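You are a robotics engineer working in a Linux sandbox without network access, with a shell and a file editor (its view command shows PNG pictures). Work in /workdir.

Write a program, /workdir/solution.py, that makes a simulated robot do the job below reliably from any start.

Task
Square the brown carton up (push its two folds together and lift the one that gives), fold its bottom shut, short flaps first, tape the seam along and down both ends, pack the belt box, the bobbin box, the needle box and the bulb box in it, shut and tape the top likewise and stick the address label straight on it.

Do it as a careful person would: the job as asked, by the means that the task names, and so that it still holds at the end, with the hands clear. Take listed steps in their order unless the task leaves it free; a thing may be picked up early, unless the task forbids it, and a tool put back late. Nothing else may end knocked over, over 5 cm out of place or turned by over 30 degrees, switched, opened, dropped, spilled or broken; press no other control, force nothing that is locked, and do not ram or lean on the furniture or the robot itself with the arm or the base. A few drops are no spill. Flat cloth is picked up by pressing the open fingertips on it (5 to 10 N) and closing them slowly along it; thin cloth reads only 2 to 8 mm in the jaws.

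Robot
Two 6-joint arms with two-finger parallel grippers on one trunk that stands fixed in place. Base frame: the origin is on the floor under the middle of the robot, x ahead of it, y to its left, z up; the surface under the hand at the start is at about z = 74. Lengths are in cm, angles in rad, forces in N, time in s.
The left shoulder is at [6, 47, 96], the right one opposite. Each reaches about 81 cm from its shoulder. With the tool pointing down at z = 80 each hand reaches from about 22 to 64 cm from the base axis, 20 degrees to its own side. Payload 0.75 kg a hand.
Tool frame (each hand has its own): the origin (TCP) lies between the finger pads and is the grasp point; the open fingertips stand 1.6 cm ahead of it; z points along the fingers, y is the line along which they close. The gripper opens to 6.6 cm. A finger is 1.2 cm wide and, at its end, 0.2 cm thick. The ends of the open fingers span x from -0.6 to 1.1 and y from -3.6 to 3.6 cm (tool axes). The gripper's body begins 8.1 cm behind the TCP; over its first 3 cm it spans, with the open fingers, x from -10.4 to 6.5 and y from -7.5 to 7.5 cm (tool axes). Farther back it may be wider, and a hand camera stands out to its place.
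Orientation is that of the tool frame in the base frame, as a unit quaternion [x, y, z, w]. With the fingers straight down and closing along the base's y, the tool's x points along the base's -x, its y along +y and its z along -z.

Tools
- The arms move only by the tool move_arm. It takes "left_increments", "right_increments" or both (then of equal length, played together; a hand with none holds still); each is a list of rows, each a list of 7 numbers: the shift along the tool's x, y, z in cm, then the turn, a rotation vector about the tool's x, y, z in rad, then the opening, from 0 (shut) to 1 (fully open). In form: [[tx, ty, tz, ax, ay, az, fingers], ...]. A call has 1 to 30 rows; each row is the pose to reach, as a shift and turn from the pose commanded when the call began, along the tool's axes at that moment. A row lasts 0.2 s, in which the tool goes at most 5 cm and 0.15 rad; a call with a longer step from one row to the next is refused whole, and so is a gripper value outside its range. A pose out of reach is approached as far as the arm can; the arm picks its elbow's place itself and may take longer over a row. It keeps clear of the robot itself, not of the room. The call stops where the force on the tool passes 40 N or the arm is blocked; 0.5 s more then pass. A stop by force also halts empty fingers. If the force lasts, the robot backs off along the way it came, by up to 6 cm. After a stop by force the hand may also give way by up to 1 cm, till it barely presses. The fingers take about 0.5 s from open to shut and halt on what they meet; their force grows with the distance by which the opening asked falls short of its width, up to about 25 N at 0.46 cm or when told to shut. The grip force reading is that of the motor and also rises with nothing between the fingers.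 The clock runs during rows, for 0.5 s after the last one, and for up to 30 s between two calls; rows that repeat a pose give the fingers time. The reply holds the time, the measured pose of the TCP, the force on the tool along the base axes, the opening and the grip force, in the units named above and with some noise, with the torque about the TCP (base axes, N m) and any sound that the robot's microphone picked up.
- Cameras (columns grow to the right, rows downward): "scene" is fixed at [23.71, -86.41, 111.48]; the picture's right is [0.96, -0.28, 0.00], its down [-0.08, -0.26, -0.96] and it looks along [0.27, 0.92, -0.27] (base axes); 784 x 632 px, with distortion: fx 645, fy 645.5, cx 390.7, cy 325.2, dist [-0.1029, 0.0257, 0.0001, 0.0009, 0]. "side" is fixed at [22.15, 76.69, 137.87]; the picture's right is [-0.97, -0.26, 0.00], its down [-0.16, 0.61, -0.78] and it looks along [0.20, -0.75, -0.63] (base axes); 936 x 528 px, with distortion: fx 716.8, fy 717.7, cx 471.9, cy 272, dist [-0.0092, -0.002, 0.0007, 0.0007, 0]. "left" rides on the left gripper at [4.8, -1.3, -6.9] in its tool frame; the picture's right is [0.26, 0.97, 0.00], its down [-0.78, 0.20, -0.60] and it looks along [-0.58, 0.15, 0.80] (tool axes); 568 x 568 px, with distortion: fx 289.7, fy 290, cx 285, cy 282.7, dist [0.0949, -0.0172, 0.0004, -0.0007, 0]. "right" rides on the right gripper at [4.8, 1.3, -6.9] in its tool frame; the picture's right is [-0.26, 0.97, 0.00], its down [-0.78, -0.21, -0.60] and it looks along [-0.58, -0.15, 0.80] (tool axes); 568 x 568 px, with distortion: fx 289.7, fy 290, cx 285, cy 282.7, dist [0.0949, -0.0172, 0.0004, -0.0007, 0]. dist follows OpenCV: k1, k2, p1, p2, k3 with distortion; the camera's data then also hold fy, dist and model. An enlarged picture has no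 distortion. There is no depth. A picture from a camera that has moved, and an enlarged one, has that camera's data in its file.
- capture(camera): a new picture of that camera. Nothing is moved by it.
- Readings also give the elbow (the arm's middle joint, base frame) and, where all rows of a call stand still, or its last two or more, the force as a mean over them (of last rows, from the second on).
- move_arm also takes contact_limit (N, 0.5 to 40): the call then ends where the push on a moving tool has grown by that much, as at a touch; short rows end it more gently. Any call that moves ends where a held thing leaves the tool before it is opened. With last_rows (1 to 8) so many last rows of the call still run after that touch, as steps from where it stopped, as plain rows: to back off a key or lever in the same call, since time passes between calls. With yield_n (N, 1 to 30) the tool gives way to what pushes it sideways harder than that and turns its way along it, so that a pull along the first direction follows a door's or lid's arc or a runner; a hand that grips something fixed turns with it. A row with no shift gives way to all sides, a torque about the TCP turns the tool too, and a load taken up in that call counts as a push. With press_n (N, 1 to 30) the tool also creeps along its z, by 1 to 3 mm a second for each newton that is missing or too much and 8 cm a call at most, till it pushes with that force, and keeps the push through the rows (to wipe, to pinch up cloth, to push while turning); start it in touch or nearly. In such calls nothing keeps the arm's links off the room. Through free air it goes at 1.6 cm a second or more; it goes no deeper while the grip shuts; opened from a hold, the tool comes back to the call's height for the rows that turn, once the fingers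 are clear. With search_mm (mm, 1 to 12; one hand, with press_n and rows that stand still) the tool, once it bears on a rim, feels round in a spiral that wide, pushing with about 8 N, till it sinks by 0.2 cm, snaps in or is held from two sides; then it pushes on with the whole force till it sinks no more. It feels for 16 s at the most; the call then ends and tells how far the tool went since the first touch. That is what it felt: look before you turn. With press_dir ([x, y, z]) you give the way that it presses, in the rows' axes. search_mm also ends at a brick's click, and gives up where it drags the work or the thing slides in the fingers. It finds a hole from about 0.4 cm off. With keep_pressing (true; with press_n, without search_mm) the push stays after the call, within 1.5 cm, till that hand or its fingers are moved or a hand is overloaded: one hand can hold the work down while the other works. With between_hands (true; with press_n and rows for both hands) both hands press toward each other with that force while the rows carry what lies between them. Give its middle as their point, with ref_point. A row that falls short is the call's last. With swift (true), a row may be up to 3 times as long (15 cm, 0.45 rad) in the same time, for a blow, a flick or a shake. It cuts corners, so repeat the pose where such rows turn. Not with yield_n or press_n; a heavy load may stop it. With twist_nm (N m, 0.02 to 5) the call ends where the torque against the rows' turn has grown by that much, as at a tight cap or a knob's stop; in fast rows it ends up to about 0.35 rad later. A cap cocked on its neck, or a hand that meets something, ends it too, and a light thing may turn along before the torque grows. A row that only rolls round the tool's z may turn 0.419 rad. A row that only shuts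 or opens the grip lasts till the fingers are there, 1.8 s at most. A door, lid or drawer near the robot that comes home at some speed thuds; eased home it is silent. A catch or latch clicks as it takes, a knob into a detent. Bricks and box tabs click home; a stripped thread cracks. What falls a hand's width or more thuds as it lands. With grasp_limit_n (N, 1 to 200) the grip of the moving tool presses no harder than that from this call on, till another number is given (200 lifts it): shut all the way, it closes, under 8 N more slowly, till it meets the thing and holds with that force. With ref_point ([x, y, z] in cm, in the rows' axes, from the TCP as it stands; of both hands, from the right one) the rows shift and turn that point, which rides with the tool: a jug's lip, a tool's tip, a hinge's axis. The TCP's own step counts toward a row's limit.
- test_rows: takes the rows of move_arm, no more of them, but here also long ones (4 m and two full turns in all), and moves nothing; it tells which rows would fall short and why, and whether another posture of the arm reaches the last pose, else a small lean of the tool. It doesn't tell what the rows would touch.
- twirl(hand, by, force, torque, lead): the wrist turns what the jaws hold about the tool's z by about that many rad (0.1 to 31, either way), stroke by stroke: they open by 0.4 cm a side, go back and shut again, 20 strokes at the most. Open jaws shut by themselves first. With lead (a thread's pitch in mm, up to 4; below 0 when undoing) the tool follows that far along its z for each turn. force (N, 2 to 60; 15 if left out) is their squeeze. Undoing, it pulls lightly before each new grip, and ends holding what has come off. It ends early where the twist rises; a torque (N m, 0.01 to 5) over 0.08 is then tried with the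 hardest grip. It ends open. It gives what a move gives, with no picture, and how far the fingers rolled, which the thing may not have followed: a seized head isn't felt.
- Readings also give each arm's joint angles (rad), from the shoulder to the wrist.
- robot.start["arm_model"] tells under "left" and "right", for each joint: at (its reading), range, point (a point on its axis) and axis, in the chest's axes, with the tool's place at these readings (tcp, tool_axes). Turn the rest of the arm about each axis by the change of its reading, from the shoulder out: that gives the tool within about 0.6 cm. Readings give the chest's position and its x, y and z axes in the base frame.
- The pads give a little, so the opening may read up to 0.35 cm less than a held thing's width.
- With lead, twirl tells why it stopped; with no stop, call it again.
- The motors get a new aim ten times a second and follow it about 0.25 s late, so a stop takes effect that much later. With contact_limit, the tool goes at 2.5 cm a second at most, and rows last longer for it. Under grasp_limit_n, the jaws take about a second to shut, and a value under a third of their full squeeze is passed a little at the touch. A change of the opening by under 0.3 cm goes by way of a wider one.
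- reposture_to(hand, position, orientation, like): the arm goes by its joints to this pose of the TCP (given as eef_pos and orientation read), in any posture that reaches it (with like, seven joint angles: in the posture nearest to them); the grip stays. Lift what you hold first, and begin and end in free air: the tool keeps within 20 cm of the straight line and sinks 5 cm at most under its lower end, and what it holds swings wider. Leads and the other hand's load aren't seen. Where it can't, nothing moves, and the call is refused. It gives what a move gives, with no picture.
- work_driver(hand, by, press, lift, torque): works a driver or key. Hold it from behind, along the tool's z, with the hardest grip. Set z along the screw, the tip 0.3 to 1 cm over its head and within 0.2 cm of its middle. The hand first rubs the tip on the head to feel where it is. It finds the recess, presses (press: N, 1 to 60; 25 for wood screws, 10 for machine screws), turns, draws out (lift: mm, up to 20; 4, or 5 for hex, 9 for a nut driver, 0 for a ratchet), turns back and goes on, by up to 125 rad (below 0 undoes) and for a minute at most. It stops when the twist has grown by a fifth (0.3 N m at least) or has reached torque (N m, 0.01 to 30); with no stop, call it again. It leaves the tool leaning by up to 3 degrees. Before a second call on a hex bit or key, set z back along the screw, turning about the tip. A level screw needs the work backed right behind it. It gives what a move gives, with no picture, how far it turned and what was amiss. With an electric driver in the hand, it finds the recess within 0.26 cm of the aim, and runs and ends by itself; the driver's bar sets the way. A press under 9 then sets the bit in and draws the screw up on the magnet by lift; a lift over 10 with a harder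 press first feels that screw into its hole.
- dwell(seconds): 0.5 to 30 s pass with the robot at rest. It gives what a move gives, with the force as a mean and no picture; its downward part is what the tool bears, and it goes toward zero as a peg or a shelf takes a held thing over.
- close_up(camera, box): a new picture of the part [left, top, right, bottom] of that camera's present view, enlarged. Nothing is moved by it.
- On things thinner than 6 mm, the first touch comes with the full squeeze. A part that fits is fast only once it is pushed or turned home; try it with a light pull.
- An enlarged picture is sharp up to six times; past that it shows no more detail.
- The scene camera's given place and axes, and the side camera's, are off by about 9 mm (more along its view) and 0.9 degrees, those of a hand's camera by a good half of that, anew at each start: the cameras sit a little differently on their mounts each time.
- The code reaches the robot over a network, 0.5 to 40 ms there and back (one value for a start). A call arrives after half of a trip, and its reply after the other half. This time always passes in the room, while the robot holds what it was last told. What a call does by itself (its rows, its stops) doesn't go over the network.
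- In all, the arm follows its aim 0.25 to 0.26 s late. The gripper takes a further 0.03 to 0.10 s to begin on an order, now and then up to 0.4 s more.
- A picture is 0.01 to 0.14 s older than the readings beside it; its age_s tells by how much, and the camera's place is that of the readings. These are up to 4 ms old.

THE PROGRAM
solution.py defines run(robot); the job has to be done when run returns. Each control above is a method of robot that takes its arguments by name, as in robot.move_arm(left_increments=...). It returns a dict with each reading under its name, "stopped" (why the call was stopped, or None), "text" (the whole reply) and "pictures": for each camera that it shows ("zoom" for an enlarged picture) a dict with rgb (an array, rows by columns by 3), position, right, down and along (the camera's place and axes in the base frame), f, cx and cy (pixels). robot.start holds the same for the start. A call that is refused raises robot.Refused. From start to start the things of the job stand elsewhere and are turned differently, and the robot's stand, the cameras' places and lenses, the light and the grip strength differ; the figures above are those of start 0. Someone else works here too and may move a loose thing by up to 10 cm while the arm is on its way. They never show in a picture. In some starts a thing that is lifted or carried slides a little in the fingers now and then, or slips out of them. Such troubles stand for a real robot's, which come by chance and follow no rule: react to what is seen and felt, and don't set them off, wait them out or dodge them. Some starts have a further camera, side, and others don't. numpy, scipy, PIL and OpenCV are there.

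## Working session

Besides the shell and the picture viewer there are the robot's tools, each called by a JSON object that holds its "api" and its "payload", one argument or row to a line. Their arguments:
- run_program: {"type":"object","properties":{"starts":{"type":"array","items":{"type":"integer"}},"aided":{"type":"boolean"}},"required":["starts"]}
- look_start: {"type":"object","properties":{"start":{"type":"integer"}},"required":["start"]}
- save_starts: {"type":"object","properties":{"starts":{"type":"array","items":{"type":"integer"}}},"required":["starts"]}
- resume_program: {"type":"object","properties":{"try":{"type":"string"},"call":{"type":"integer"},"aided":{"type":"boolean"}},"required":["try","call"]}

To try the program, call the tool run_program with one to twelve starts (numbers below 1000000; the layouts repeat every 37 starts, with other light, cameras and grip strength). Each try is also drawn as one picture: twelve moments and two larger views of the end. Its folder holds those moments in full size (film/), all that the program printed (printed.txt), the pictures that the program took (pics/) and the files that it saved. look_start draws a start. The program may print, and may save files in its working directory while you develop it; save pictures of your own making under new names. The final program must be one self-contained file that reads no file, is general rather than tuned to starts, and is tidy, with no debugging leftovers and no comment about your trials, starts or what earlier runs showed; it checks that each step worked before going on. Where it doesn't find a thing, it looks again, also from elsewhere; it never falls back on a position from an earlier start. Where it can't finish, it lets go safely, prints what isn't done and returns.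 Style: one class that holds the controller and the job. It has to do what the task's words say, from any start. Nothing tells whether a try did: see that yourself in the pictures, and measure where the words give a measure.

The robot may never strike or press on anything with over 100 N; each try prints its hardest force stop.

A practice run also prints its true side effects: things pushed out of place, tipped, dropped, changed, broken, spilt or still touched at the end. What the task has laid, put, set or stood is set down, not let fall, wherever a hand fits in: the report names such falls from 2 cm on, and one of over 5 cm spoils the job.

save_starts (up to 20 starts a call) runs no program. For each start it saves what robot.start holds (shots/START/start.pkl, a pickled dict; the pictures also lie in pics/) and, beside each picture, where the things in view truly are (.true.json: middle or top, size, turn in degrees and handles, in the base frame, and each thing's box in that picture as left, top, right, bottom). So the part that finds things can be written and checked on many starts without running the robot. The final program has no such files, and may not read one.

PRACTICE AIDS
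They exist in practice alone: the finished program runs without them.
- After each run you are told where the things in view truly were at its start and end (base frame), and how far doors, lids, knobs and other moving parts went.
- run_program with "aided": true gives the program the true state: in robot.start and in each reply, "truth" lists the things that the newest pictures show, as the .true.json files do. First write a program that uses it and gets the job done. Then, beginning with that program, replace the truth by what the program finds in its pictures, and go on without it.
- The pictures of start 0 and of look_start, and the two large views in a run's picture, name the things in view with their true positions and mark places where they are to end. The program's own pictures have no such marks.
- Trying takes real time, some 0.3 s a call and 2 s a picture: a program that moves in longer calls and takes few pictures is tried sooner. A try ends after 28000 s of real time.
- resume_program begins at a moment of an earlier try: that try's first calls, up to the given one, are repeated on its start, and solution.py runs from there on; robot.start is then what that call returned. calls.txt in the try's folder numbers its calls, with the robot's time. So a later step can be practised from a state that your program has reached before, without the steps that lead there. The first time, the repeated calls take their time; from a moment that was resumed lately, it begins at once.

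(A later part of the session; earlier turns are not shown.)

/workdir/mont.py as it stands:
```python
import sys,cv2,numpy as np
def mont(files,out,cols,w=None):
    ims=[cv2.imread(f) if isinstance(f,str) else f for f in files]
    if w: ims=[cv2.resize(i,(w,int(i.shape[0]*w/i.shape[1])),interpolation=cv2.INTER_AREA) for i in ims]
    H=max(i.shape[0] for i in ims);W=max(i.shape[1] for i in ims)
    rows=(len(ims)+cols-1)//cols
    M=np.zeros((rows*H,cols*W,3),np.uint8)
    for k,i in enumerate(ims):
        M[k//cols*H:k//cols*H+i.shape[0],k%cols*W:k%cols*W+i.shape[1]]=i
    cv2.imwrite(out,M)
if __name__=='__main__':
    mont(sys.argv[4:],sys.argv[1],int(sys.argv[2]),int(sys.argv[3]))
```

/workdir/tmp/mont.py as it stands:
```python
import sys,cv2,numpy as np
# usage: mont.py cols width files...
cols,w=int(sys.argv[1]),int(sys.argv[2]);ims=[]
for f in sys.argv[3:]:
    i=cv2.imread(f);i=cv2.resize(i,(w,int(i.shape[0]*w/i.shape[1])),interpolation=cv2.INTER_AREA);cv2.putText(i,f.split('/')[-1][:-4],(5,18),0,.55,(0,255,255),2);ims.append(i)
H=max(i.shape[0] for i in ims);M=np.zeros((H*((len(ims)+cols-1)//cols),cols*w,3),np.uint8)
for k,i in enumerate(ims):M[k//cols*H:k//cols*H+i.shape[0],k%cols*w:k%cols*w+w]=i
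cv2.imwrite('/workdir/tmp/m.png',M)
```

{"api": "run_program", "payload": {
  "starts": [62,206,66,67,68,69]
}}

```text
start 62: the program ran to its end; ended at 1756 s after 969 calls; force stops 0; side effects: none; picture: runs/119_start62/film.png
truly, at the start (base frame, cm): brown carton middle [43.7, -5.8, 74.2], turned -82.0 degrees; belt box middle [54.8, 20.5, 75.9], turned -91.0 degrees; brown carton inside top [39.3, -6.4, 81.8], turned -82.0 degrees; bobbin box middle [46.2, 20.5, 75.8], turned -96.0 degrees; needle box middle [36.5, 25.7, 75.6], turned -5.0 degrees; bulb box middle [36.0, 17.3, 76.1], turned 0.0 degrees; address label middle [63.7, -30.2, 81.5], turned -91.0 degrees; order tray middle [44.8, 21.1, 74.6], turned -93.0 degrees; brown carton back bottom flap middle [37.0, -21.8, 75.1], turned to 0.0 degrees (shut 90.0, open 0.0); brown carton front bottom flap middle [34.9, -7.0, 74.2], turned to 0.0 degrees (shut 90.0, open 0.0); brown carton left bottom flap middle [34.8, -3.5, 74.8], turned to 0.0 degrees (shut 90.0, open 0.0); brown carton right bottom flap middle [37.8, -25.3, 74.4], turned to -0.0 degrees (shut 90.0, open 0.0); brown carton back wall middle [45.8, -20.6, 75.1], turned to 178.0 degrees (shut 90.0, open 0.0); brown carton left wall middle [43.2, -2.3, 74.8], turned to 2.0 degrees (shut 90.0, open 0.0); brown carton right wall middle [46.2, -24.1, 74.4], turned to 2.0 degrees (shut 90.0, open 0.0); brown carton left top flap middle [51.7, -1.1, 74.8], turned to 0.0 degrees (shut 90.0, open 0.0)
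truly, at the end (base frame, cm): brown carton middle [31.0, -17.1, 79.2], turned 135.0 degrees; belt box middle [38.7, -14.7, 76.2], turned -134.0 degrees; brown carton inside top [36.4, -11.7, 74.8], turned 135.0 degrees; bobbin box middle [33.8, -10.0, 76.0], turned -136.0 degrees; needle box middle [36.4, -11.7, 78.6], turned -136.0 degrees; bulb box middle [36.4, -11.4, 81.5], turned -136.0 degrees; address label middle [34.1, -13.9, 84.5], turned -135.0 degrees; brown carton left top flap middle [41.6, -16.9, 83.9], turned to 89.9 degrees (shut 90.0, open 0.0); brown carton front top flap middle [33.7, -14.4, 84.3], turned to 90.2 degrees (shut 90.0, open 0.0); brown carton left wall middle [44.3, -19.7, 79.2], turned to 90.1 degrees (shut 90.0, open 0.0); red tape gun middle [44.6, -47.5, 76.9], turned 2.0 degrees; brown carton back top flap middle [39.2, -9.0, 84.3], turned to 90.2 degrees (shut 90.0, open 0.0); order tray middle [44.8, 21.1, 74.6], turned -93.0 degrees; brown carton right top flap middle [31.3, -6.4, 83.7], turned to 93.4 degrees (shut 90.0, open 0.0); brown carton left bottom flap middle [41.6, -16.9, 74.5], turned to 89.7 degrees (shut 90.0, open 0.0); brown carton front bottom flap middle [33.7, -14.4, 74.2], turned to 90.0 degrees (shut 90.0, open 0.0)
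truly, parts that move: brown carton back bottom flap turns from 90 (shut) to 0 (open) degrees: 0 at the start, -9.7 to 90.7 on the way, 90 at the end; brown carton front bottom flap turns from 90 (shut) to 0 (open) degrees: 0 at the start, -1.5 to 90.7 on the way, 90 at the end; brown carton left bottom flap turns from 90 (shut) to 0 (open) degrees: 0 at the start, -3.2 to 155.4 on the way, 89.7 at the end; brown carton right bottom flap turns from 90 (shut) to 0 (open) degrees: -0 at the start, -2 to 155.1 on the way, 89.8 at the end; brown carton back wall turns from 90 (shut) to 0 (open) degrees: 178 at the start, 45 to 178 on the way, 89.9 at the end; brown carton left wall turns from 90 (shut) to 0 (open) degrees: 2 at the start, 2 to 135 on the way, 90.1 at the end; brown carton right wall turns from 90 (shut) to 0 (open) degrees: 2 at the start, 2 to 135 on the way, 90.1 at the end; brown carton left top flap turns from 90 (shut) to 0 (open) degrees: 0 at the start, -0.5 to 143.8 on the way, 89.9 at the end
Could not pack the bulb box: the carton has been moved.
Could not check the top's tape: a stretch of the seam is bare.
Could not check the top's tape: a stretch of the seam is bare.
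Could not check the top's tape: a stretch of the seam is bare.
The carton is packed, taped and labelled.

start 206: the program ran to its end; ended at 1024 s after 623 calls; force stops 0; side effects: none; picture: runs/119_start206/film.png
truly, at the start (base frame, cm): brown carton middle [48.6, 8.5, 74.2], turned -89.0 degrees; belt box middle [59.3, 37.0, 75.9], turned -88.0 degrees; brown carton inside top [44.1, 8.4, 81.8], turned -89.0 degrees; bobbin box middle [50.8, 36.5, 75.8], turned -93.0 degrees; needle box middle [40.9, 41.3, 75.6], turned -2.0 degrees; bulb box middle [40.8, 32.8, 76.1], turned 3.0 degrees; address label middle [69.4, -16.5, 81.5], turned -87.0 degrees; order tray middle [49.3, 37.0, 74.6], turned -90.0 degrees; brown carton back bottom flap middle [40.0, -6.6, 75.1], turned to 0.0 degrees (shut 90.0, open 0.0); brown carton right bottom flap middle [40.4, -10.1, 74.4], turned to -0.0 degrees (shut 90.0, open 0.0); brown carton front bottom flap middle [39.7, 8.4, 74.2], turned to 0.0 degrees (shut 90.0, open 0.0); brown carton left bottom flap middle [40.1, 11.9, 74.8], turned to 0.0 degrees (shut 90.0, open 0.0); brown carton left wall middle [48.5, 12.0, 74.8], turned to 2.0 degrees (shut 90.0, open 0.0); brown carton back wall middle [48.9, -6.5, 75.1], turned to 178.0 degrees (shut 90.0, open 0.0); brown carton right wall middle [48.9, -10.0, 74.4], turned to 2.0 degrees (shut 90.0, open 0.0); brown carton left top flap middle [57.0, 12.2, 74.8], turned to 0.0 degrees (shut 90.0, open 0.0)
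truly, at the end (base frame, cm): brown carton middle [34.8, -16.4, 79.2], turned 148.0 degrees; belt box middle [40.9, -12.4, 76.2], turned -123.0 degrees; brown carton inside top [38.9, -9.9, 74.8], turned 148.0 degrees; bobbin box middle [36.3, -7.9, 76.0], turned -122.0 degrees; address label middle [36.8, -12.6, 84.5], turned -123.0 degrees; brown carton front top flap middle [36.8, -13.1, 84.3], turned to 90.5 degrees (shut 90.0, open 0.0); brown carton left top flap middle [45.0, -13.8, 83.7], turned to 93.1 degrees (shut 90.0, open 0.0); order tray middle [49.3, 37.0, 74.6], turned -90.0 degrees; brown carton left wall middle [48.2, -15.8, 79.2], turned to 88.9 degrees (shut 90.0, open 0.0); brown carton right top flap middle [32.6, -5.8, 83.6], turned to 95.4 degrees (shut 90.0, open 0.0); brown carton back top flap middle [40.7, -6.4, 84.3], turned to 90.4 degrees (shut 90.0, open 0.0); folded blue t-shirt middle [47.9, -56.5, 77.1], turned -89.0 degrees; brown carton front bottom flap middle [36.8, -13.1, 74.2], turned to 90.0 degrees (shut 90.0, open 0.0); folded blue t-shirt middle [48.9, -56.1, 75.0], turned -91.0 degrees; brown carton left bottom flap middle [45.0, -13.8, 74.5], turned to 89.7 degrees (shut 90.0, open 0.0); brown carton right wall middle [29.3, -3.8, 79.2], turned to 88.9 degrees (shut 90.0, open 0.0)
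truly, parts that move: brown carton back bottom flap turns from 90 (shut) to 0 (open) degrees: 0 at the start, -7.1 to 90.6 on the way, 90 at the end; brown carton right bottom flap turns from 90 (shut) to 0 (open) degrees: -0 at the start, -1.8 to 154.1 on the way, 89.7 at the end; brown carton front bottom flap turns from 90 (shut) to 0 (open) degrees: 0 at the start, -1.1 to 90.7 on the way, 90 at the end; brown carton left bottom flap turns from 90 (shut) to 0 (open) degrees: 0 at the start, -1.8 to 156.6 on the way, 89.7 at the end; brown carton left wall turns from 90 (shut) to 0 (open) degrees: 2 at the start, 2 to 135 on the way, 88.9 at the end; brown carton back wall turns from 90 (shut) to 0 (open) degrees: 178 at the start, 45 to 178 on the way, 91.1 at the end; brown carton right wall turns from 90 (shut) to 0 (open) degrees: 2 at the start, 2 to 135 on the way, 88.9 at the end; brown carton left top flap turns from 90 (shut) to 0 (open) degrees: 0 at the start, -0.8 to 151.2 on the way, 93.1 at the end
The carton is packed, taped and labelled.

start 66: the program ran to its end; ended at 1075 s after 603 calls; force stops 0; side effects: none; picture: runs/119_start66/film.png
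truly, at the start (base frame, cm): brown carton middle [39.2, -0.7, 74.2], turned -82.0 degrees; belt box middle [49.4, 27.8, 75.9], turned -81.0 degrees; brown carton inside top [34.7, -1.4, 81.8], turned -82.0 degrees; bobbin box middle [41.0, 26.3, 75.8], turned -86.0 degrees; needle box middle [30.5, 29.7, 75.6], turned 5.0 degrees; bulb box middle [31.5, 21.3, 76.1], turned 10.0 degrees; address label middle [61.0, -26.1, 81.5], turned -102.0 degrees; order tray middle [39.4, 26.6, 74.6], turned -83.0 degrees; brown carton left wall middle [38.7, 2.7, 74.8], turned to 2.0 degrees (shut 90.0, open 0.0); brown carton left top flap middle [47.1, 3.9, 74.8], turned to 0.0 degrees (shut 90.0, open 0.0); brown carton left bottom flap middle [30.3, 1.6, 74.8], turned to 0.0 degrees (shut 90.0, open 0.0); brown carton front top flap middle [48.0, 0.5, 74.2], turned to 0.0 degrees (shut 90.0, open 0.0); brown carton front bottom flap middle [30.4, -2.0, 74.2], turned to 0.0 degrees (shut 90.0, open 0.0); brown carton back bottom flap middle [32.5, -16.8, 75.1], turned to 0.0 degrees (shut 90.0, open 0.0); brown carton right bottom flap middle [33.3, -20.2, 74.4], turned to -0.0 degrees (shut 90.0, open 0.0); brown carton back wall middle [41.3, -15.6, 75.1], turned to 178.0 degrees (shut 90.0, open 0.0)
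truly, at the end (base frame, cm): brown carton middle [29.6, -19.1, 79.2], turned 133.0 degrees; belt box middle [36.0, -16.8, 76.1], turned 43.0 degrees; brown carton inside top [35.2, -13.9, 74.8], turned 133.0 degrees; bobbin box middle [32.0, -12.1, 76.1], turned 43.0 degrees; needle box middle [35.4, -14.0, 78.6], turned -136.0 degrees; bulb box middle [34.7, -13.8, 81.4], turned -137.0 degrees; address label middle [32.6, -15.7, 84.5], turned -137.0 degrees; brown carton left top flap middle [40.1, -19.2, 83.6], turned to 95.2 degrees (shut 90.0, open 0.0); brown carton front top flap middle [32.4, -16.5, 84.3], turned to 90.4 degrees (shut 90.0, open 0.0); red tape gun middle [41.1, -41.9, 76.9], turned -6.0 degrees; brown carton left wall middle [42.7, -22.0, 79.2], turned to 89.0 degrees (shut 90.0, open 0.0); order tray middle [39.4, 26.6, 74.6], turned -83.0 degrees; brown carton back top flap middle [37.9, -11.1, 84.3], turned to 90.2 degrees (shut 90.0, open 0.0); brown carton right top flap middle [30.2, -8.3, 83.7], turned to 92.6 degrees (shut 90.0, open 0.0); brown carton left bottom flap middle [40.1, -19.2, 74.5], turned to 89.7 degrees (shut 90.0, open 0.0); brown carton front bottom flap middle [32.4, -16.5, 74.2], turned to 90.0 degrees (shut 90.0, open 0.0)
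truly, parts that move: brown carton left wall turns from 90 (shut) to 0 (open) degrees: 2 at the start, 2 to 135 on the way, 89 at the end; brown carton left top flap turns from 90 (shut) to 0 (open) degrees: 0 at the start, -0.4 to 156.6 on the way, 95.2 at the end; brown carton left bottom flap turns from 90 (shut) to 0 (open) degrees: 0 at the start, -1.6 to 155.5 on the way, 89.7 at the end; brown carton front top flap turns from 90 (shut) to 0 (open) degrees: 0 at the start, -67.4 to 90.6 on the way, 90.4 at the end; brown carton front bottom flap turns from 90 (shut) to 0 (open) degrees: 0 at the start, -1.5 to 90.6 on the way, 90 at the end; brown carton back bottom flap turns from 90 (shut) to 0 (open) degrees: 0 at the start, -1.5 to 90.6 on the way, 90 at the end; brown carton right bottom flap turns from 90 (shut) to 0 (open) degrees: -0 at the start, -1.8 to 155.8 on the way, 89.7 at the end; brown carton back wall turns from 90 (shut) to 0 (open) degrees: 178 at the start, 45 to 178 on the way, 91 at the end
The carton is packed, taped and labelled.

start 67: the program ran to its end; ended at 1055 s after 624 calls; force stops 0; side effects: none; picture: runs/119_start67/film.png
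truly, at the start (base frame, cm): brown carton middle [44.1, -12.6, 74.2], turned -91.0 degrees; belt box middle [52.1, 17.7, 75.9], turned -85.0 degrees; brown carton inside top [39.7, -12.6, 81.8], turned -91.0 degrees; bobbin box middle [43.6, 16.7, 75.8], turned -90.0 degrees; needle box middle [33.4, 20.8, 75.6], turned 1.0 degrees; bulb box middle [33.9, 12.3, 76.1], turned 6.0 degrees; address label middle [66.7, -35.5, 81.5], turned -92.0 degrees; brown carton back wall middle [44.0, -27.6, 75.1], turned to 178.0 degrees (shut 90.0, open 0.0); brown carton back bottom flap middle [35.1, -27.5, 75.1], turned to 0.0 degrees (shut 90.0, open 0.0); brown carton right wall middle [43.9, -31.1, 74.4], turned to 2.0 degrees (shut 90.0, open 0.0); brown carton right bottom flap middle [35.5, -31.0, 74.4], turned to -0.0 degrees (shut 90.0, open 0.0); brown carton back top flap middle [52.9, -27.7, 75.1], turned to 0.0 degrees (shut 90.0, open 0.0); brown carton right top flap middle [52.4, -31.2, 74.4], turned to -0.0 degrees (shut 90.0, open 0.0); brown carton front bottom flap middle [35.2, -12.5, 74.2], turned to 0.0 degrees (shut 90.0, open 0.0); brown carton left wall middle [44.2, -9.1, 74.8], turned to 2.0 degrees (shut 90.0, open 0.0); order tray middle [42.1, 17.1, 74.6], turned -87.0 degrees
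truly, at the end (base frame, cm): brown carton middle [34.9, -17.5, 79.2], turned 146.0 degrees; belt box middle [40.8, -13.3, 76.1], turned 57.0 degrees; brown carton inside top [39.1, -11.1, 74.8], turned 146.0 degrees; bobbin box middle [35.6, -9.9, 76.1], turned 56.0 degrees; needle box middle [39.3, -10.9, 78.6], turned -123.0 degrees; bulb box middle [38.9, -11.0, 81.5], turned -123.0 degrees; address label middle [37.1, -13.5, 84.5], turned -123.0 degrees; brown carton front top flap middle [37.0, -14.3, 84.3], turned to 90.5 degrees (shut 90.0, open 0.0); brown carton left top flap middle [45.2, -15.2, 83.5], turned to 95.7 degrees (shut 90.0, open 0.0); red tape gun middle [42.6, -51.3, 76.9], turned -16.0 degrees; brown carton left wall middle [48.4, -17.3, 79.2], turned to 89.3 degrees (shut 90.0, open 0.0); brown carton right top flap middle [33.0, -6.9, 83.7], turned to 93.0 degrees (shut 90.0, open 0.0); brown carton back top flap middle [41.1, -7.8, 84.3], turned to 90.4 degrees (shut 90.0, open 0.0); order tray middle [42.1, 17.1, 74.6], turned -87.0 degrees; brown carton front bottom flap middle [37.0, -14.3, 74.2], turned to 90.0 degrees (shut 90.0, open 0.0); brown carton left bottom flap middle [45.2, -15.2, 74.5], turned to 89.7 degrees (shut 90.0, open 0.0)
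truly, parts that move: brown carton back wall turns from 90 (shut) to 0 (open) degrees: 178 at the start, 45 to 178 on the way, 90.7 at the end; brown carton back bottom flap turns from 90 (shut) to 0 (open) degrees: 0 at the start, -7.5 to 90.7 on the way, 90 at the end; brown carton right wall turns from 90 (shut) to 0 (open) degrees: 2 at the start, 2 to 135 on the way, 89.3 at the end; brown carton right bottom flap turns from 90 (shut) to 0 (open) degrees: -0 at the start, -2.6 to 155.9 on the way, 89.7 at the end; brown carton back top flap turns from 90 (shut) to 0 (open) degrees: 0 at the start, -87.8 to 90.6 on the way, 90.4 at the end; brown carton right top flap turns from 90 (shut) to 0 (open) degrees: -0 at the start, -0 to 152.9 on the way, 93 at the end; brown carton front bottom flap turns from 90 (shut) to 0 (open) degrees: 0 at the start, -1.4 to 90.7 on the way, 90 at the end; brown carton left wall turns from 90 (shut) to 0 (open) degrees: 2 at the start, 2 to 135 on the way, 89.3 at the end
Could not pack the bulb box: the carton has been moved.
The carton is packed, taped and labelled.

start 68: the program ran to its end; ended at 1130 s after 693 calls; force stops 0; side effects: none; picture: runs/119_start68/film.png
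truly, at the start (base frame, cm): brown carton middle [48.1, 4.3, 74.2], turned -83.0 degrees; belt box middle [58.5, 30.9, 75.9], turned -87.0 degrees; brown carton inside top [43.7, 3.8, 81.8], turned -83.0 degrees; bobbin box middle [50.0, 30.3, 75.8], turned -92.0 degrees; needle box middle [39.9, 34.8, 75.6], turned -1.0 degrees; bulb box middle [40.0, 26.3, 76.1], turned 4.0 degrees; address label middle [72.6, -21.9, 81.5], turned -90.0 degrees; order tray middle [48.5, 30.7, 74.6], turned -89.0 degrees; brown carton left wall middle [47.7, 7.8, 74.8], turned to 2.0 degrees (shut 90.0, open 0.0); brown carton left bottom flap middle [39.3, 6.8, 74.8], turned to 0.0 degrees (shut 90.0, open 0.0); brown carton left top flap middle [56.2, 8.8, 74.8], turned to 0.0 degrees (shut 90.0, open 0.0); brown carton back bottom flap middle [41.0, -11.6, 75.1], turned to 0.0 degrees (shut 90.0, open 0.0); brown carton front bottom flap middle [39.3, 3.3, 74.2], turned to 0.0 degrees (shut 90.0, open 0.0); brown carton right bottom flap middle [41.8, -15.0, 74.4], turned to -0.0 degrees (shut 90.0, open 0.0); brown carton front top flap middle [56.9, 5.3, 74.2], turned to 0.0 degrees (shut 90.0, open 0.0); brown carton back wall middle [49.8, -10.6, 75.1], turned to 178.0 degrees (shut 90.0, open 0.0)
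truly, at the end (base frame, cm): brown carton middle [29.1, -14.5, 79.2], turned 155.0 degrees; belt box middle [34.7, -10.8, 76.2], turned 63.0 degrees; brown carton inside top [32.4, -7.6, 74.8], turned 155.0 degrees; bobbin box middle [27.8, -6.7, 76.1], turned 67.0 degrees; needle box middle [32.1, -7.7, 78.0], turned 66.0 degrees; bulb box middle [28.0, -5.3, 79.2], turned -115.0 degrees; address label middle [72.6, -21.9, 81.5], turned -90.0 degrees; brown carton front top flap middle [28.2, -16.4, 87.5], turned to -32.8 degrees (shut 90.0, open 0.0); brown carton left top flap middle [39.0, -10.7, 83.9], turned to 90.7 degrees (shut 90.0, open 0.0); red tape gun middle [50.7, -35.1, 76.9], turned -1.0 degrees; order tray middle [48.5, 30.7, 74.6], turned -89.0 degrees; brown carton left wall middle [42.5, -12.3, 79.2], turned to 89.6 degrees (shut 90.0, open 0.0); brown carton right top flap middle [25.4, -4.3, 85.4], turned to 67.3 degrees (shut 90.0, open 0.0); brown carton back top flap middle [36.5, 1.4, 87.4], turned to -35.9 degrees (shut 90.0, open 0.0); brown carton front bottom flap middle [30.7, -11.1, 74.2], turned to 90.1 degrees (shut 90.0, open 0.0); brown carton left bottom flap middle [39.0, -10.7, 74.5], turned to 89.8 degrees (shut 90.0, open 0.0)
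truly, parts that move: brown carton left wall turns from 90 (shut) to 0 (open) degrees: 2 at the start, 2 to 135 on the way, 89.6 at the end; brown carton left bottom flap turns from 90 (shut) to 0 (open) degrees: 0 at the start, -5.3 to 155 on the way, 89.8 at the end; brown carton left top flap turns from 90 (shut) to 0 (open) degrees: 0 at the start, -0.7 to 157.1 on the way, 90.7 at the end; brown carton back bottom flap turns from 90 (shut) to 0 (open) degrees: 0 at the start, -5.9 to 90.9 on the way, 90 at the end; brown carton front bottom flap turns from 90 (shut) to 0 (open) degrees: 0 at the start, -1.5 to 90.8 on the way, 90.1 at the end; brown carton right bottom flap turns from 90 (shut) to 0 (open) degrees: -0 at the start, -3.7 to 153.7 on the way, 89.8 at the end; brown carton front top flap turns from 90 (shut) to 0 (open) degrees: 0 at the start, -70 to 3 on the way, -32.8 at the end; brown carton back wall turns from 90 (shut) to 0 (open) degrees: 178 at the start, 45 to 178 on the way, 90.4 at the end
Could not check the bottom's tape: a stretch of the seam is bare.
Could not fold the short top flaps: they do not go down.
Could not fold the short top flaps: they do not go down.
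Could not move the carton to shut its top: the jaws missed the carton.
Could not move the carton to shut its top: the jaws missed the carton.
Could not move the carton to shut its top: the jaws missed the carton.
Could not move the carton to shut its top: the jaws missed the carton.
Not done: move the carton to shut its top; fold the short top flaps; fold the long top flaps; make room to tape the top; take the tape gun; hold the top shut; tape the top; put the tape gun back; check the top's tape; take the address label; lay it on the carton; press it on.

start 69: the program ran to its end; ended at 1049 s after 589 calls; force stops 0; side effects: none; picture: runs/119_start69/film.png
truly, at the start (base frame, cm): brown carton middle [43.5, -1.4, 74.2], turned -93.0 degrees; belt box middle [51.4, 24.6, 75.9], turned -89.0 degrees; brown carton inside top [39.1, -1.1, 81.8], turned -93.0 degrees; bobbin box middle [42.9, 24.3, 75.8], turned -94.0 degrees; needle box middle [33.0, 29.3, 75.6], turned -3.0 degrees; bulb box middle [32.8, 20.8, 76.1], turned 2.0 degrees; address label middle [65.2, -25.3, 81.5], turned -99.0 degrees; order tray middle [41.4, 24.9, 74.6], turned -91.0 degrees; brown carton left bottom flap middle [35.2, 2.6, 74.8], turned to 0.0 degrees (shut 90.0, open 0.0); brown carton front bottom flap middle [34.6, -0.8, 74.2], turned to 0.0 degrees (shut 90.0, open 0.0); brown carton back bottom flap middle [33.7, -15.8, 75.1], turned to 0.0 degrees (shut 90.0, open 0.0); brown carton left wall middle [43.7, 2.1, 74.8], turned to 2.0 degrees (shut 90.0, open 0.0); brown carton right bottom flap middle [33.9, -19.3, 74.4], turned to -0.0 degrees (shut 90.0, open 0.0); brown carton back wall middle [42.6, -16.3, 75.1], turned to 178.0 degrees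 (shut 90.0, open 0.0); brown carton left top flap middle [52.2, 1.6, 74.8], turned to 0.0 degrees (shut 90.0, open 0.0); brown carton right wall middle [42.4, -19.9, 74.4], turned to 2.0 degrees (shut 90.0, open 0.0)
truly, at the end (base frame, cm): brown carton middle [31.5, -16.1, 79.2], turned 138.0 degrees; belt box middle [38.0, -13.1, 76.1], turned 48.0 degrees; brown carton inside top [36.6, -10.4, 74.8], turned 138.0 degrees; bobbin box middle [33.4, -8.7, 76.1], turned 48.0 degrees; needle box middle [36.6, -10.6, 78.6], turned -132.0 degrees; bulb box middle [36.6, -10.2, 81.5], turned -132.0 degrees; address label middle [34.2, -12.8, 84.5], turned -132.0 degrees; brown carton front top flap middle [34.0, -13.3, 84.3], turned to 90.5 degrees (shut 90.0, open 0.0); brown carton left top flap middle [42.1, -15.4, 83.6], turned to 95.3 degrees (shut 90.0, open 0.0); order tray middle [41.4, 24.9, 74.6], turned -91.0 degrees; brown carton left wall middle [44.9, -17.9, 79.2], turned to 89.6 degrees (shut 90.0, open 0.0); red tape gun middle [50.9, -43.1, 76.9], turned 13.0 degrees; brown carton back top flap middle [39.2, -7.5, 84.3], turned to 90.5 degrees (shut 90.0, open 0.0); brown carton right top flap middle [31.1, -5.4, 83.7], turned to 92.9 degrees (shut 90.0, open 0.0); brown carton left bottom flap middle [42.1, -15.3, 74.5], turned to 89.7 degrees (shut 90.0, open 0.0); brown carton front bottom flap middle [34.0, -13.3, 74.2], turned to 90.0 degrees (shut 90.0, open 0.0)
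truly, parts that move: brown carton left bottom flap turns from 90 (shut) to 0 (open) degrees: 0 at the start, -2.8 to 155.2 on the way, 89.7 at the end; brown carton front bottom flap turns from 90 (shut) to 0 (open) degrees: 0 at the start, -6 to 90.7 on the way, 90 at the end; brown carton back bottom flap turns from 90 (shut) to 0 (open) degrees: 0 at the start, -3.6 to 90.8 on the way, 90 at the end; brown carton left wall turns from 90 (shut) to 0 (open) degrees: 2 at the start, 2 to 135 on the way, 89.6 at the end; brown carton right bottom flap turns from 90 (shut) to 0 (open) degrees: -0 at the start, -3.8 to 155.5 on the way, 89.7 at the end; brown carton back wall turns from 90 (shut) to 0 (open) degrees: 178 at the start, 45 to 178 on the way, 90.4 at the end; brown carton left top flap turns from 90 (shut) to 0 (open) degrees: 0 at the start, -10.4 to 156.7 on the way, 95.3 at the end; brown carton right wall turns from 90 (shut) to 0 (open) degrees: 2 at the start, 2 to 135 on the way, 89.6 at the end
The carton is packed, taped and labelled.
```

```bash
cd /workdir; ls runs/119_start68/pics | grep png | tr '\n' ' '; echo; sed -n 1,3p runs/119_start68/calls.txt | cut -c1-200; wc -l runs/119_start68/calls.txt; ls runs/119_start68 runs/119_start68/film
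```

```text
000_left.png 000_right.png 000_scene.png 000_side.png 001_scene.png 006_left.png 008_left.png 011_left.png 013_left.png 015_left.png 018_left.png 021_left.png 023_left.png 026_left.png 029_left.png 034_right.png 037_right.png 039_right.png 041_right.png 044_right.png 048_right.png 053_right.png 057_right.png 060_right.png 062_right.png 065_scene.png 067_left.png 071_right.png 073_right.png 081_scene.png 082_left.png 083_right.png 103_scene.png 104_left.png 105_right.png 109_scene.png 110_left.png 111_right.png 127_scene.png 128_left.png 129_right.png 136_scene.png 137_left.png 138_right.png 148_left.png 150_right.png 151_scene.png 157_scene.png 158_left.png 159_right.png 171_left.png 173_right.png 174_scene.png 179_scene.png 180_left.png 181_right.png 187_scene.png 188_left.png 189_right.png 194_scene.png 195_left.png 196_right.png 203_scene.png 204_left.png 205_right.png 211_scene.png 212_left.png 213_right.png 226_scene.png 227_left.png 228_right.png 235_scene.png 236_left.png 237_right.png 241_right.png 252_scene.png 253_left.png 256_left.png 318_right.png 321_scene.png 322_left.png 323_right.png 325_right.png 327_left.png 329_left.png 331_left.png 341_scene.png 342_left.png 343_right.png 346_right.png 356_scene.png 357_left.png 361_left.png 399_right.png 401_scene.png 402_left.png 403_right.png 405_right.png 407_left.png 409_left.png 416_scene.png 417_left.png 425_scene.png 426_left.png 431_scene.png 432_left.png 438_scene.png 443_scene.png 444_left.png 449_scene.png 450_left.png 451_right.png 457_scene.png 458_left.png 459_right.png 460_scene.png 461_left.png 462_scene.png 464_left.png 469_scene.png 470_left.png 481_scene.png 482_right.png 492_scene.png 493_left.png 494_right.png 495_left.png 496_scene.png 497_left.png 498_scene.png 500_left.png 505_scene.png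 506_left.png 514_scene.png 515_right.png 525_scene.png 526_left.png 527_right.png 528_left.png 529_scene.png 530_left.png 531_scene.png 533_left.png 538_scene.png 539_left.png 548_scene.png 549_right.png 558_scene.png 559_left.png 560_right.png 561_left.png 562_scene.png 563_left.png 564_scene.png 566_left.png 571_scene.png 572_left.png 580_scene.png 581_right.png 591_scene.png 592_left.png 593_right.png 594_left.png 600_scene.png 601_left.png 602_right.png 610_scene.png 611_left.png 612_right.png 618_scene.png 619_left.png 620_right.png 635_scene.png 636_left.png 637_right.png 643_scene.png 644_left.png 645_right.png 660_scene.png 661_left.png 662_right.png 666_scene.png 667_left.png 668_right.png 682_scene.png 683_left.png 684_right.png 701_scene.png 702_left.png 703_right.png 718_scene.png 719_left.png 720_right.png 
1 0.1 s capture
2 1.7 s move_arm
3 4.0 s move_arm
693 runs/119_start68/calls.txt
runs/119_start68:
calls.txt
film
film.png
pics
printed.txt
solution.py

runs/119_start68/film:
00_0s.png
01_102s.png
02_319s.png
03_540s.png
04_729s.png
05_828s.png
06_854s.png
07_903s.png
08_925s.png
09_959s.png
10_1082s.png
11_1130s.png
```

View /workdir/runs/119_start68/film.png

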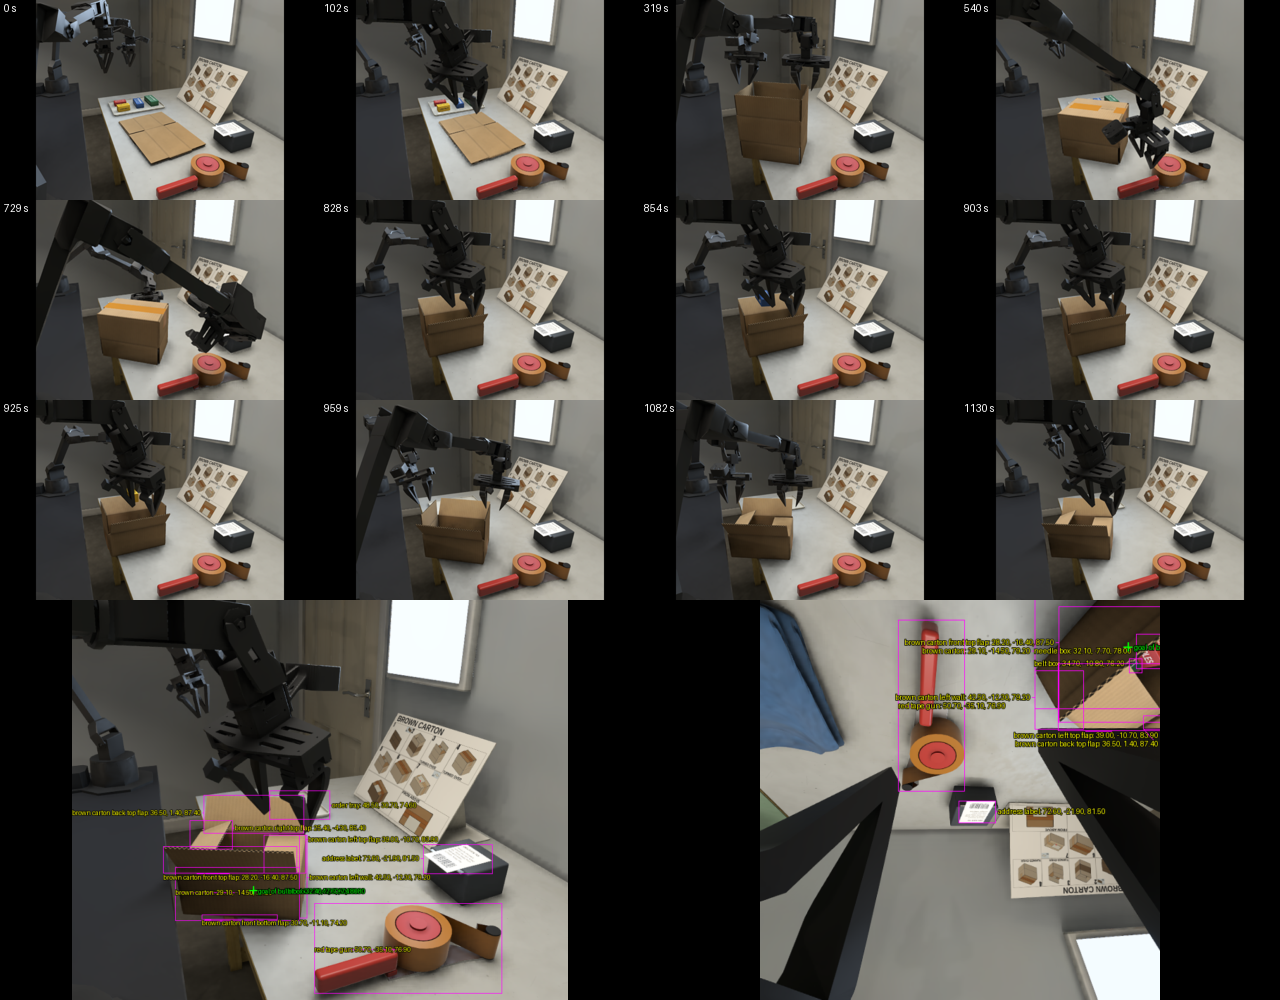

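```bash
cd /workdir/runs/119_start68/pics && python /workdir/tmp/mont.py 4 380 493_left.png 495_left.png 526_left.png 528_left.png 559_left.png 561_left.png 592_left.png 594_left.png 601_left.png 611_left.png 612_right.png 620_right.png; sed -n 535,625p ../calls.txt | tr '\n' ';' | cut -c1-2500
```

```text
535 913.7 s move_arm;536 914.6 s move_arm;537 915.9 s move_arm;538 917.0 s move_arm;539 919.4 s move_arm;540 920.7 s move_arm;541 924.7 s move_arm;542 924.7 s capture;543 924.7 s capture;544 925.8 s move_arm;545 926.5 s move_arm;546 927.3 s move_arm;547 929.5 s move_arm;548 930.6 s move_arm;549 932.0 s move_arm;550 933.3 s move_arm;551 935.0 s move_arm;552 936.8 s move_arm;553 936.8 s capture;554 936.8 s capture;555 936.9 s capture;556 937.2 s capture;557 939.0 s move_arm;558 941.6 s move_arm;559 942.3 s move_arm;560 943.0 s move_arm;561 943.9 s move_arm;562 943.9 s capture;563 943.9 s capture;564 944.0 s capture;565 945.2 s move_arm;566 946.0 s move_arm;567 947.3 s move_arm;568 948.6 s move_arm;569 951.6 s move_arm;570 953.3 s move_arm;571 954.4 s move_arm;572 954.5 s capture;573 954.5 s capture;574 954.5 s capture;575 956.0 s move_arm;576 956.9 s move_arm;577 957.7 s move_arm;578 958.4 s move_arm;579 959.1 s move_arm;580 959.1 s capture;581 959.2 s capture;582 959.2 s capture;583 960.4 s move_arm;584 961.4 s move_arm;585 965.5 s move_arm;586 968.0 s move_arm;587 971.8 s move_arm;588 973.1 s move_arm;589 976.2 s move_arm;590 979.4 s move_arm;591 981.3 s move_arm;592 985.1 s move_arm;593 987.2 s move_arm;594 987.9 s move_arm;595 988.7 s move_arm;596 989.4 s move_arm;597 989.4 s capture;598 989.4 s capture;599 989.5 s capture;600 990.6 s move_arm;601 991.4 s move_arm;602 992.1 s move_arm;603 992.9 s move_arm;604 993.6 s move_arm;605 993.6 s capture;606 993.6 s capture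;607 993.7 s capture;608 994.8 s move_arm;609 995.7 s move_arm;610 999.9 s move_arm;611 1002.3 s move_arm;612 1006.1 s move_arm;613 1007.4 s move_arm;614 1011.3 s move_arm;615 1014.5 s move_arm;616 1016.4 s move_arm;617 1019.8 s move_arm;618 1021.9 s move_arm;619 1022.6 s move_arm;620 1023.4 s move_arm;621 1024.1 s move_arm;622 1024.1 s capture;623 1024.1 s capture;624 1024.2 s capture;625 1025.9 s move_arm;
```

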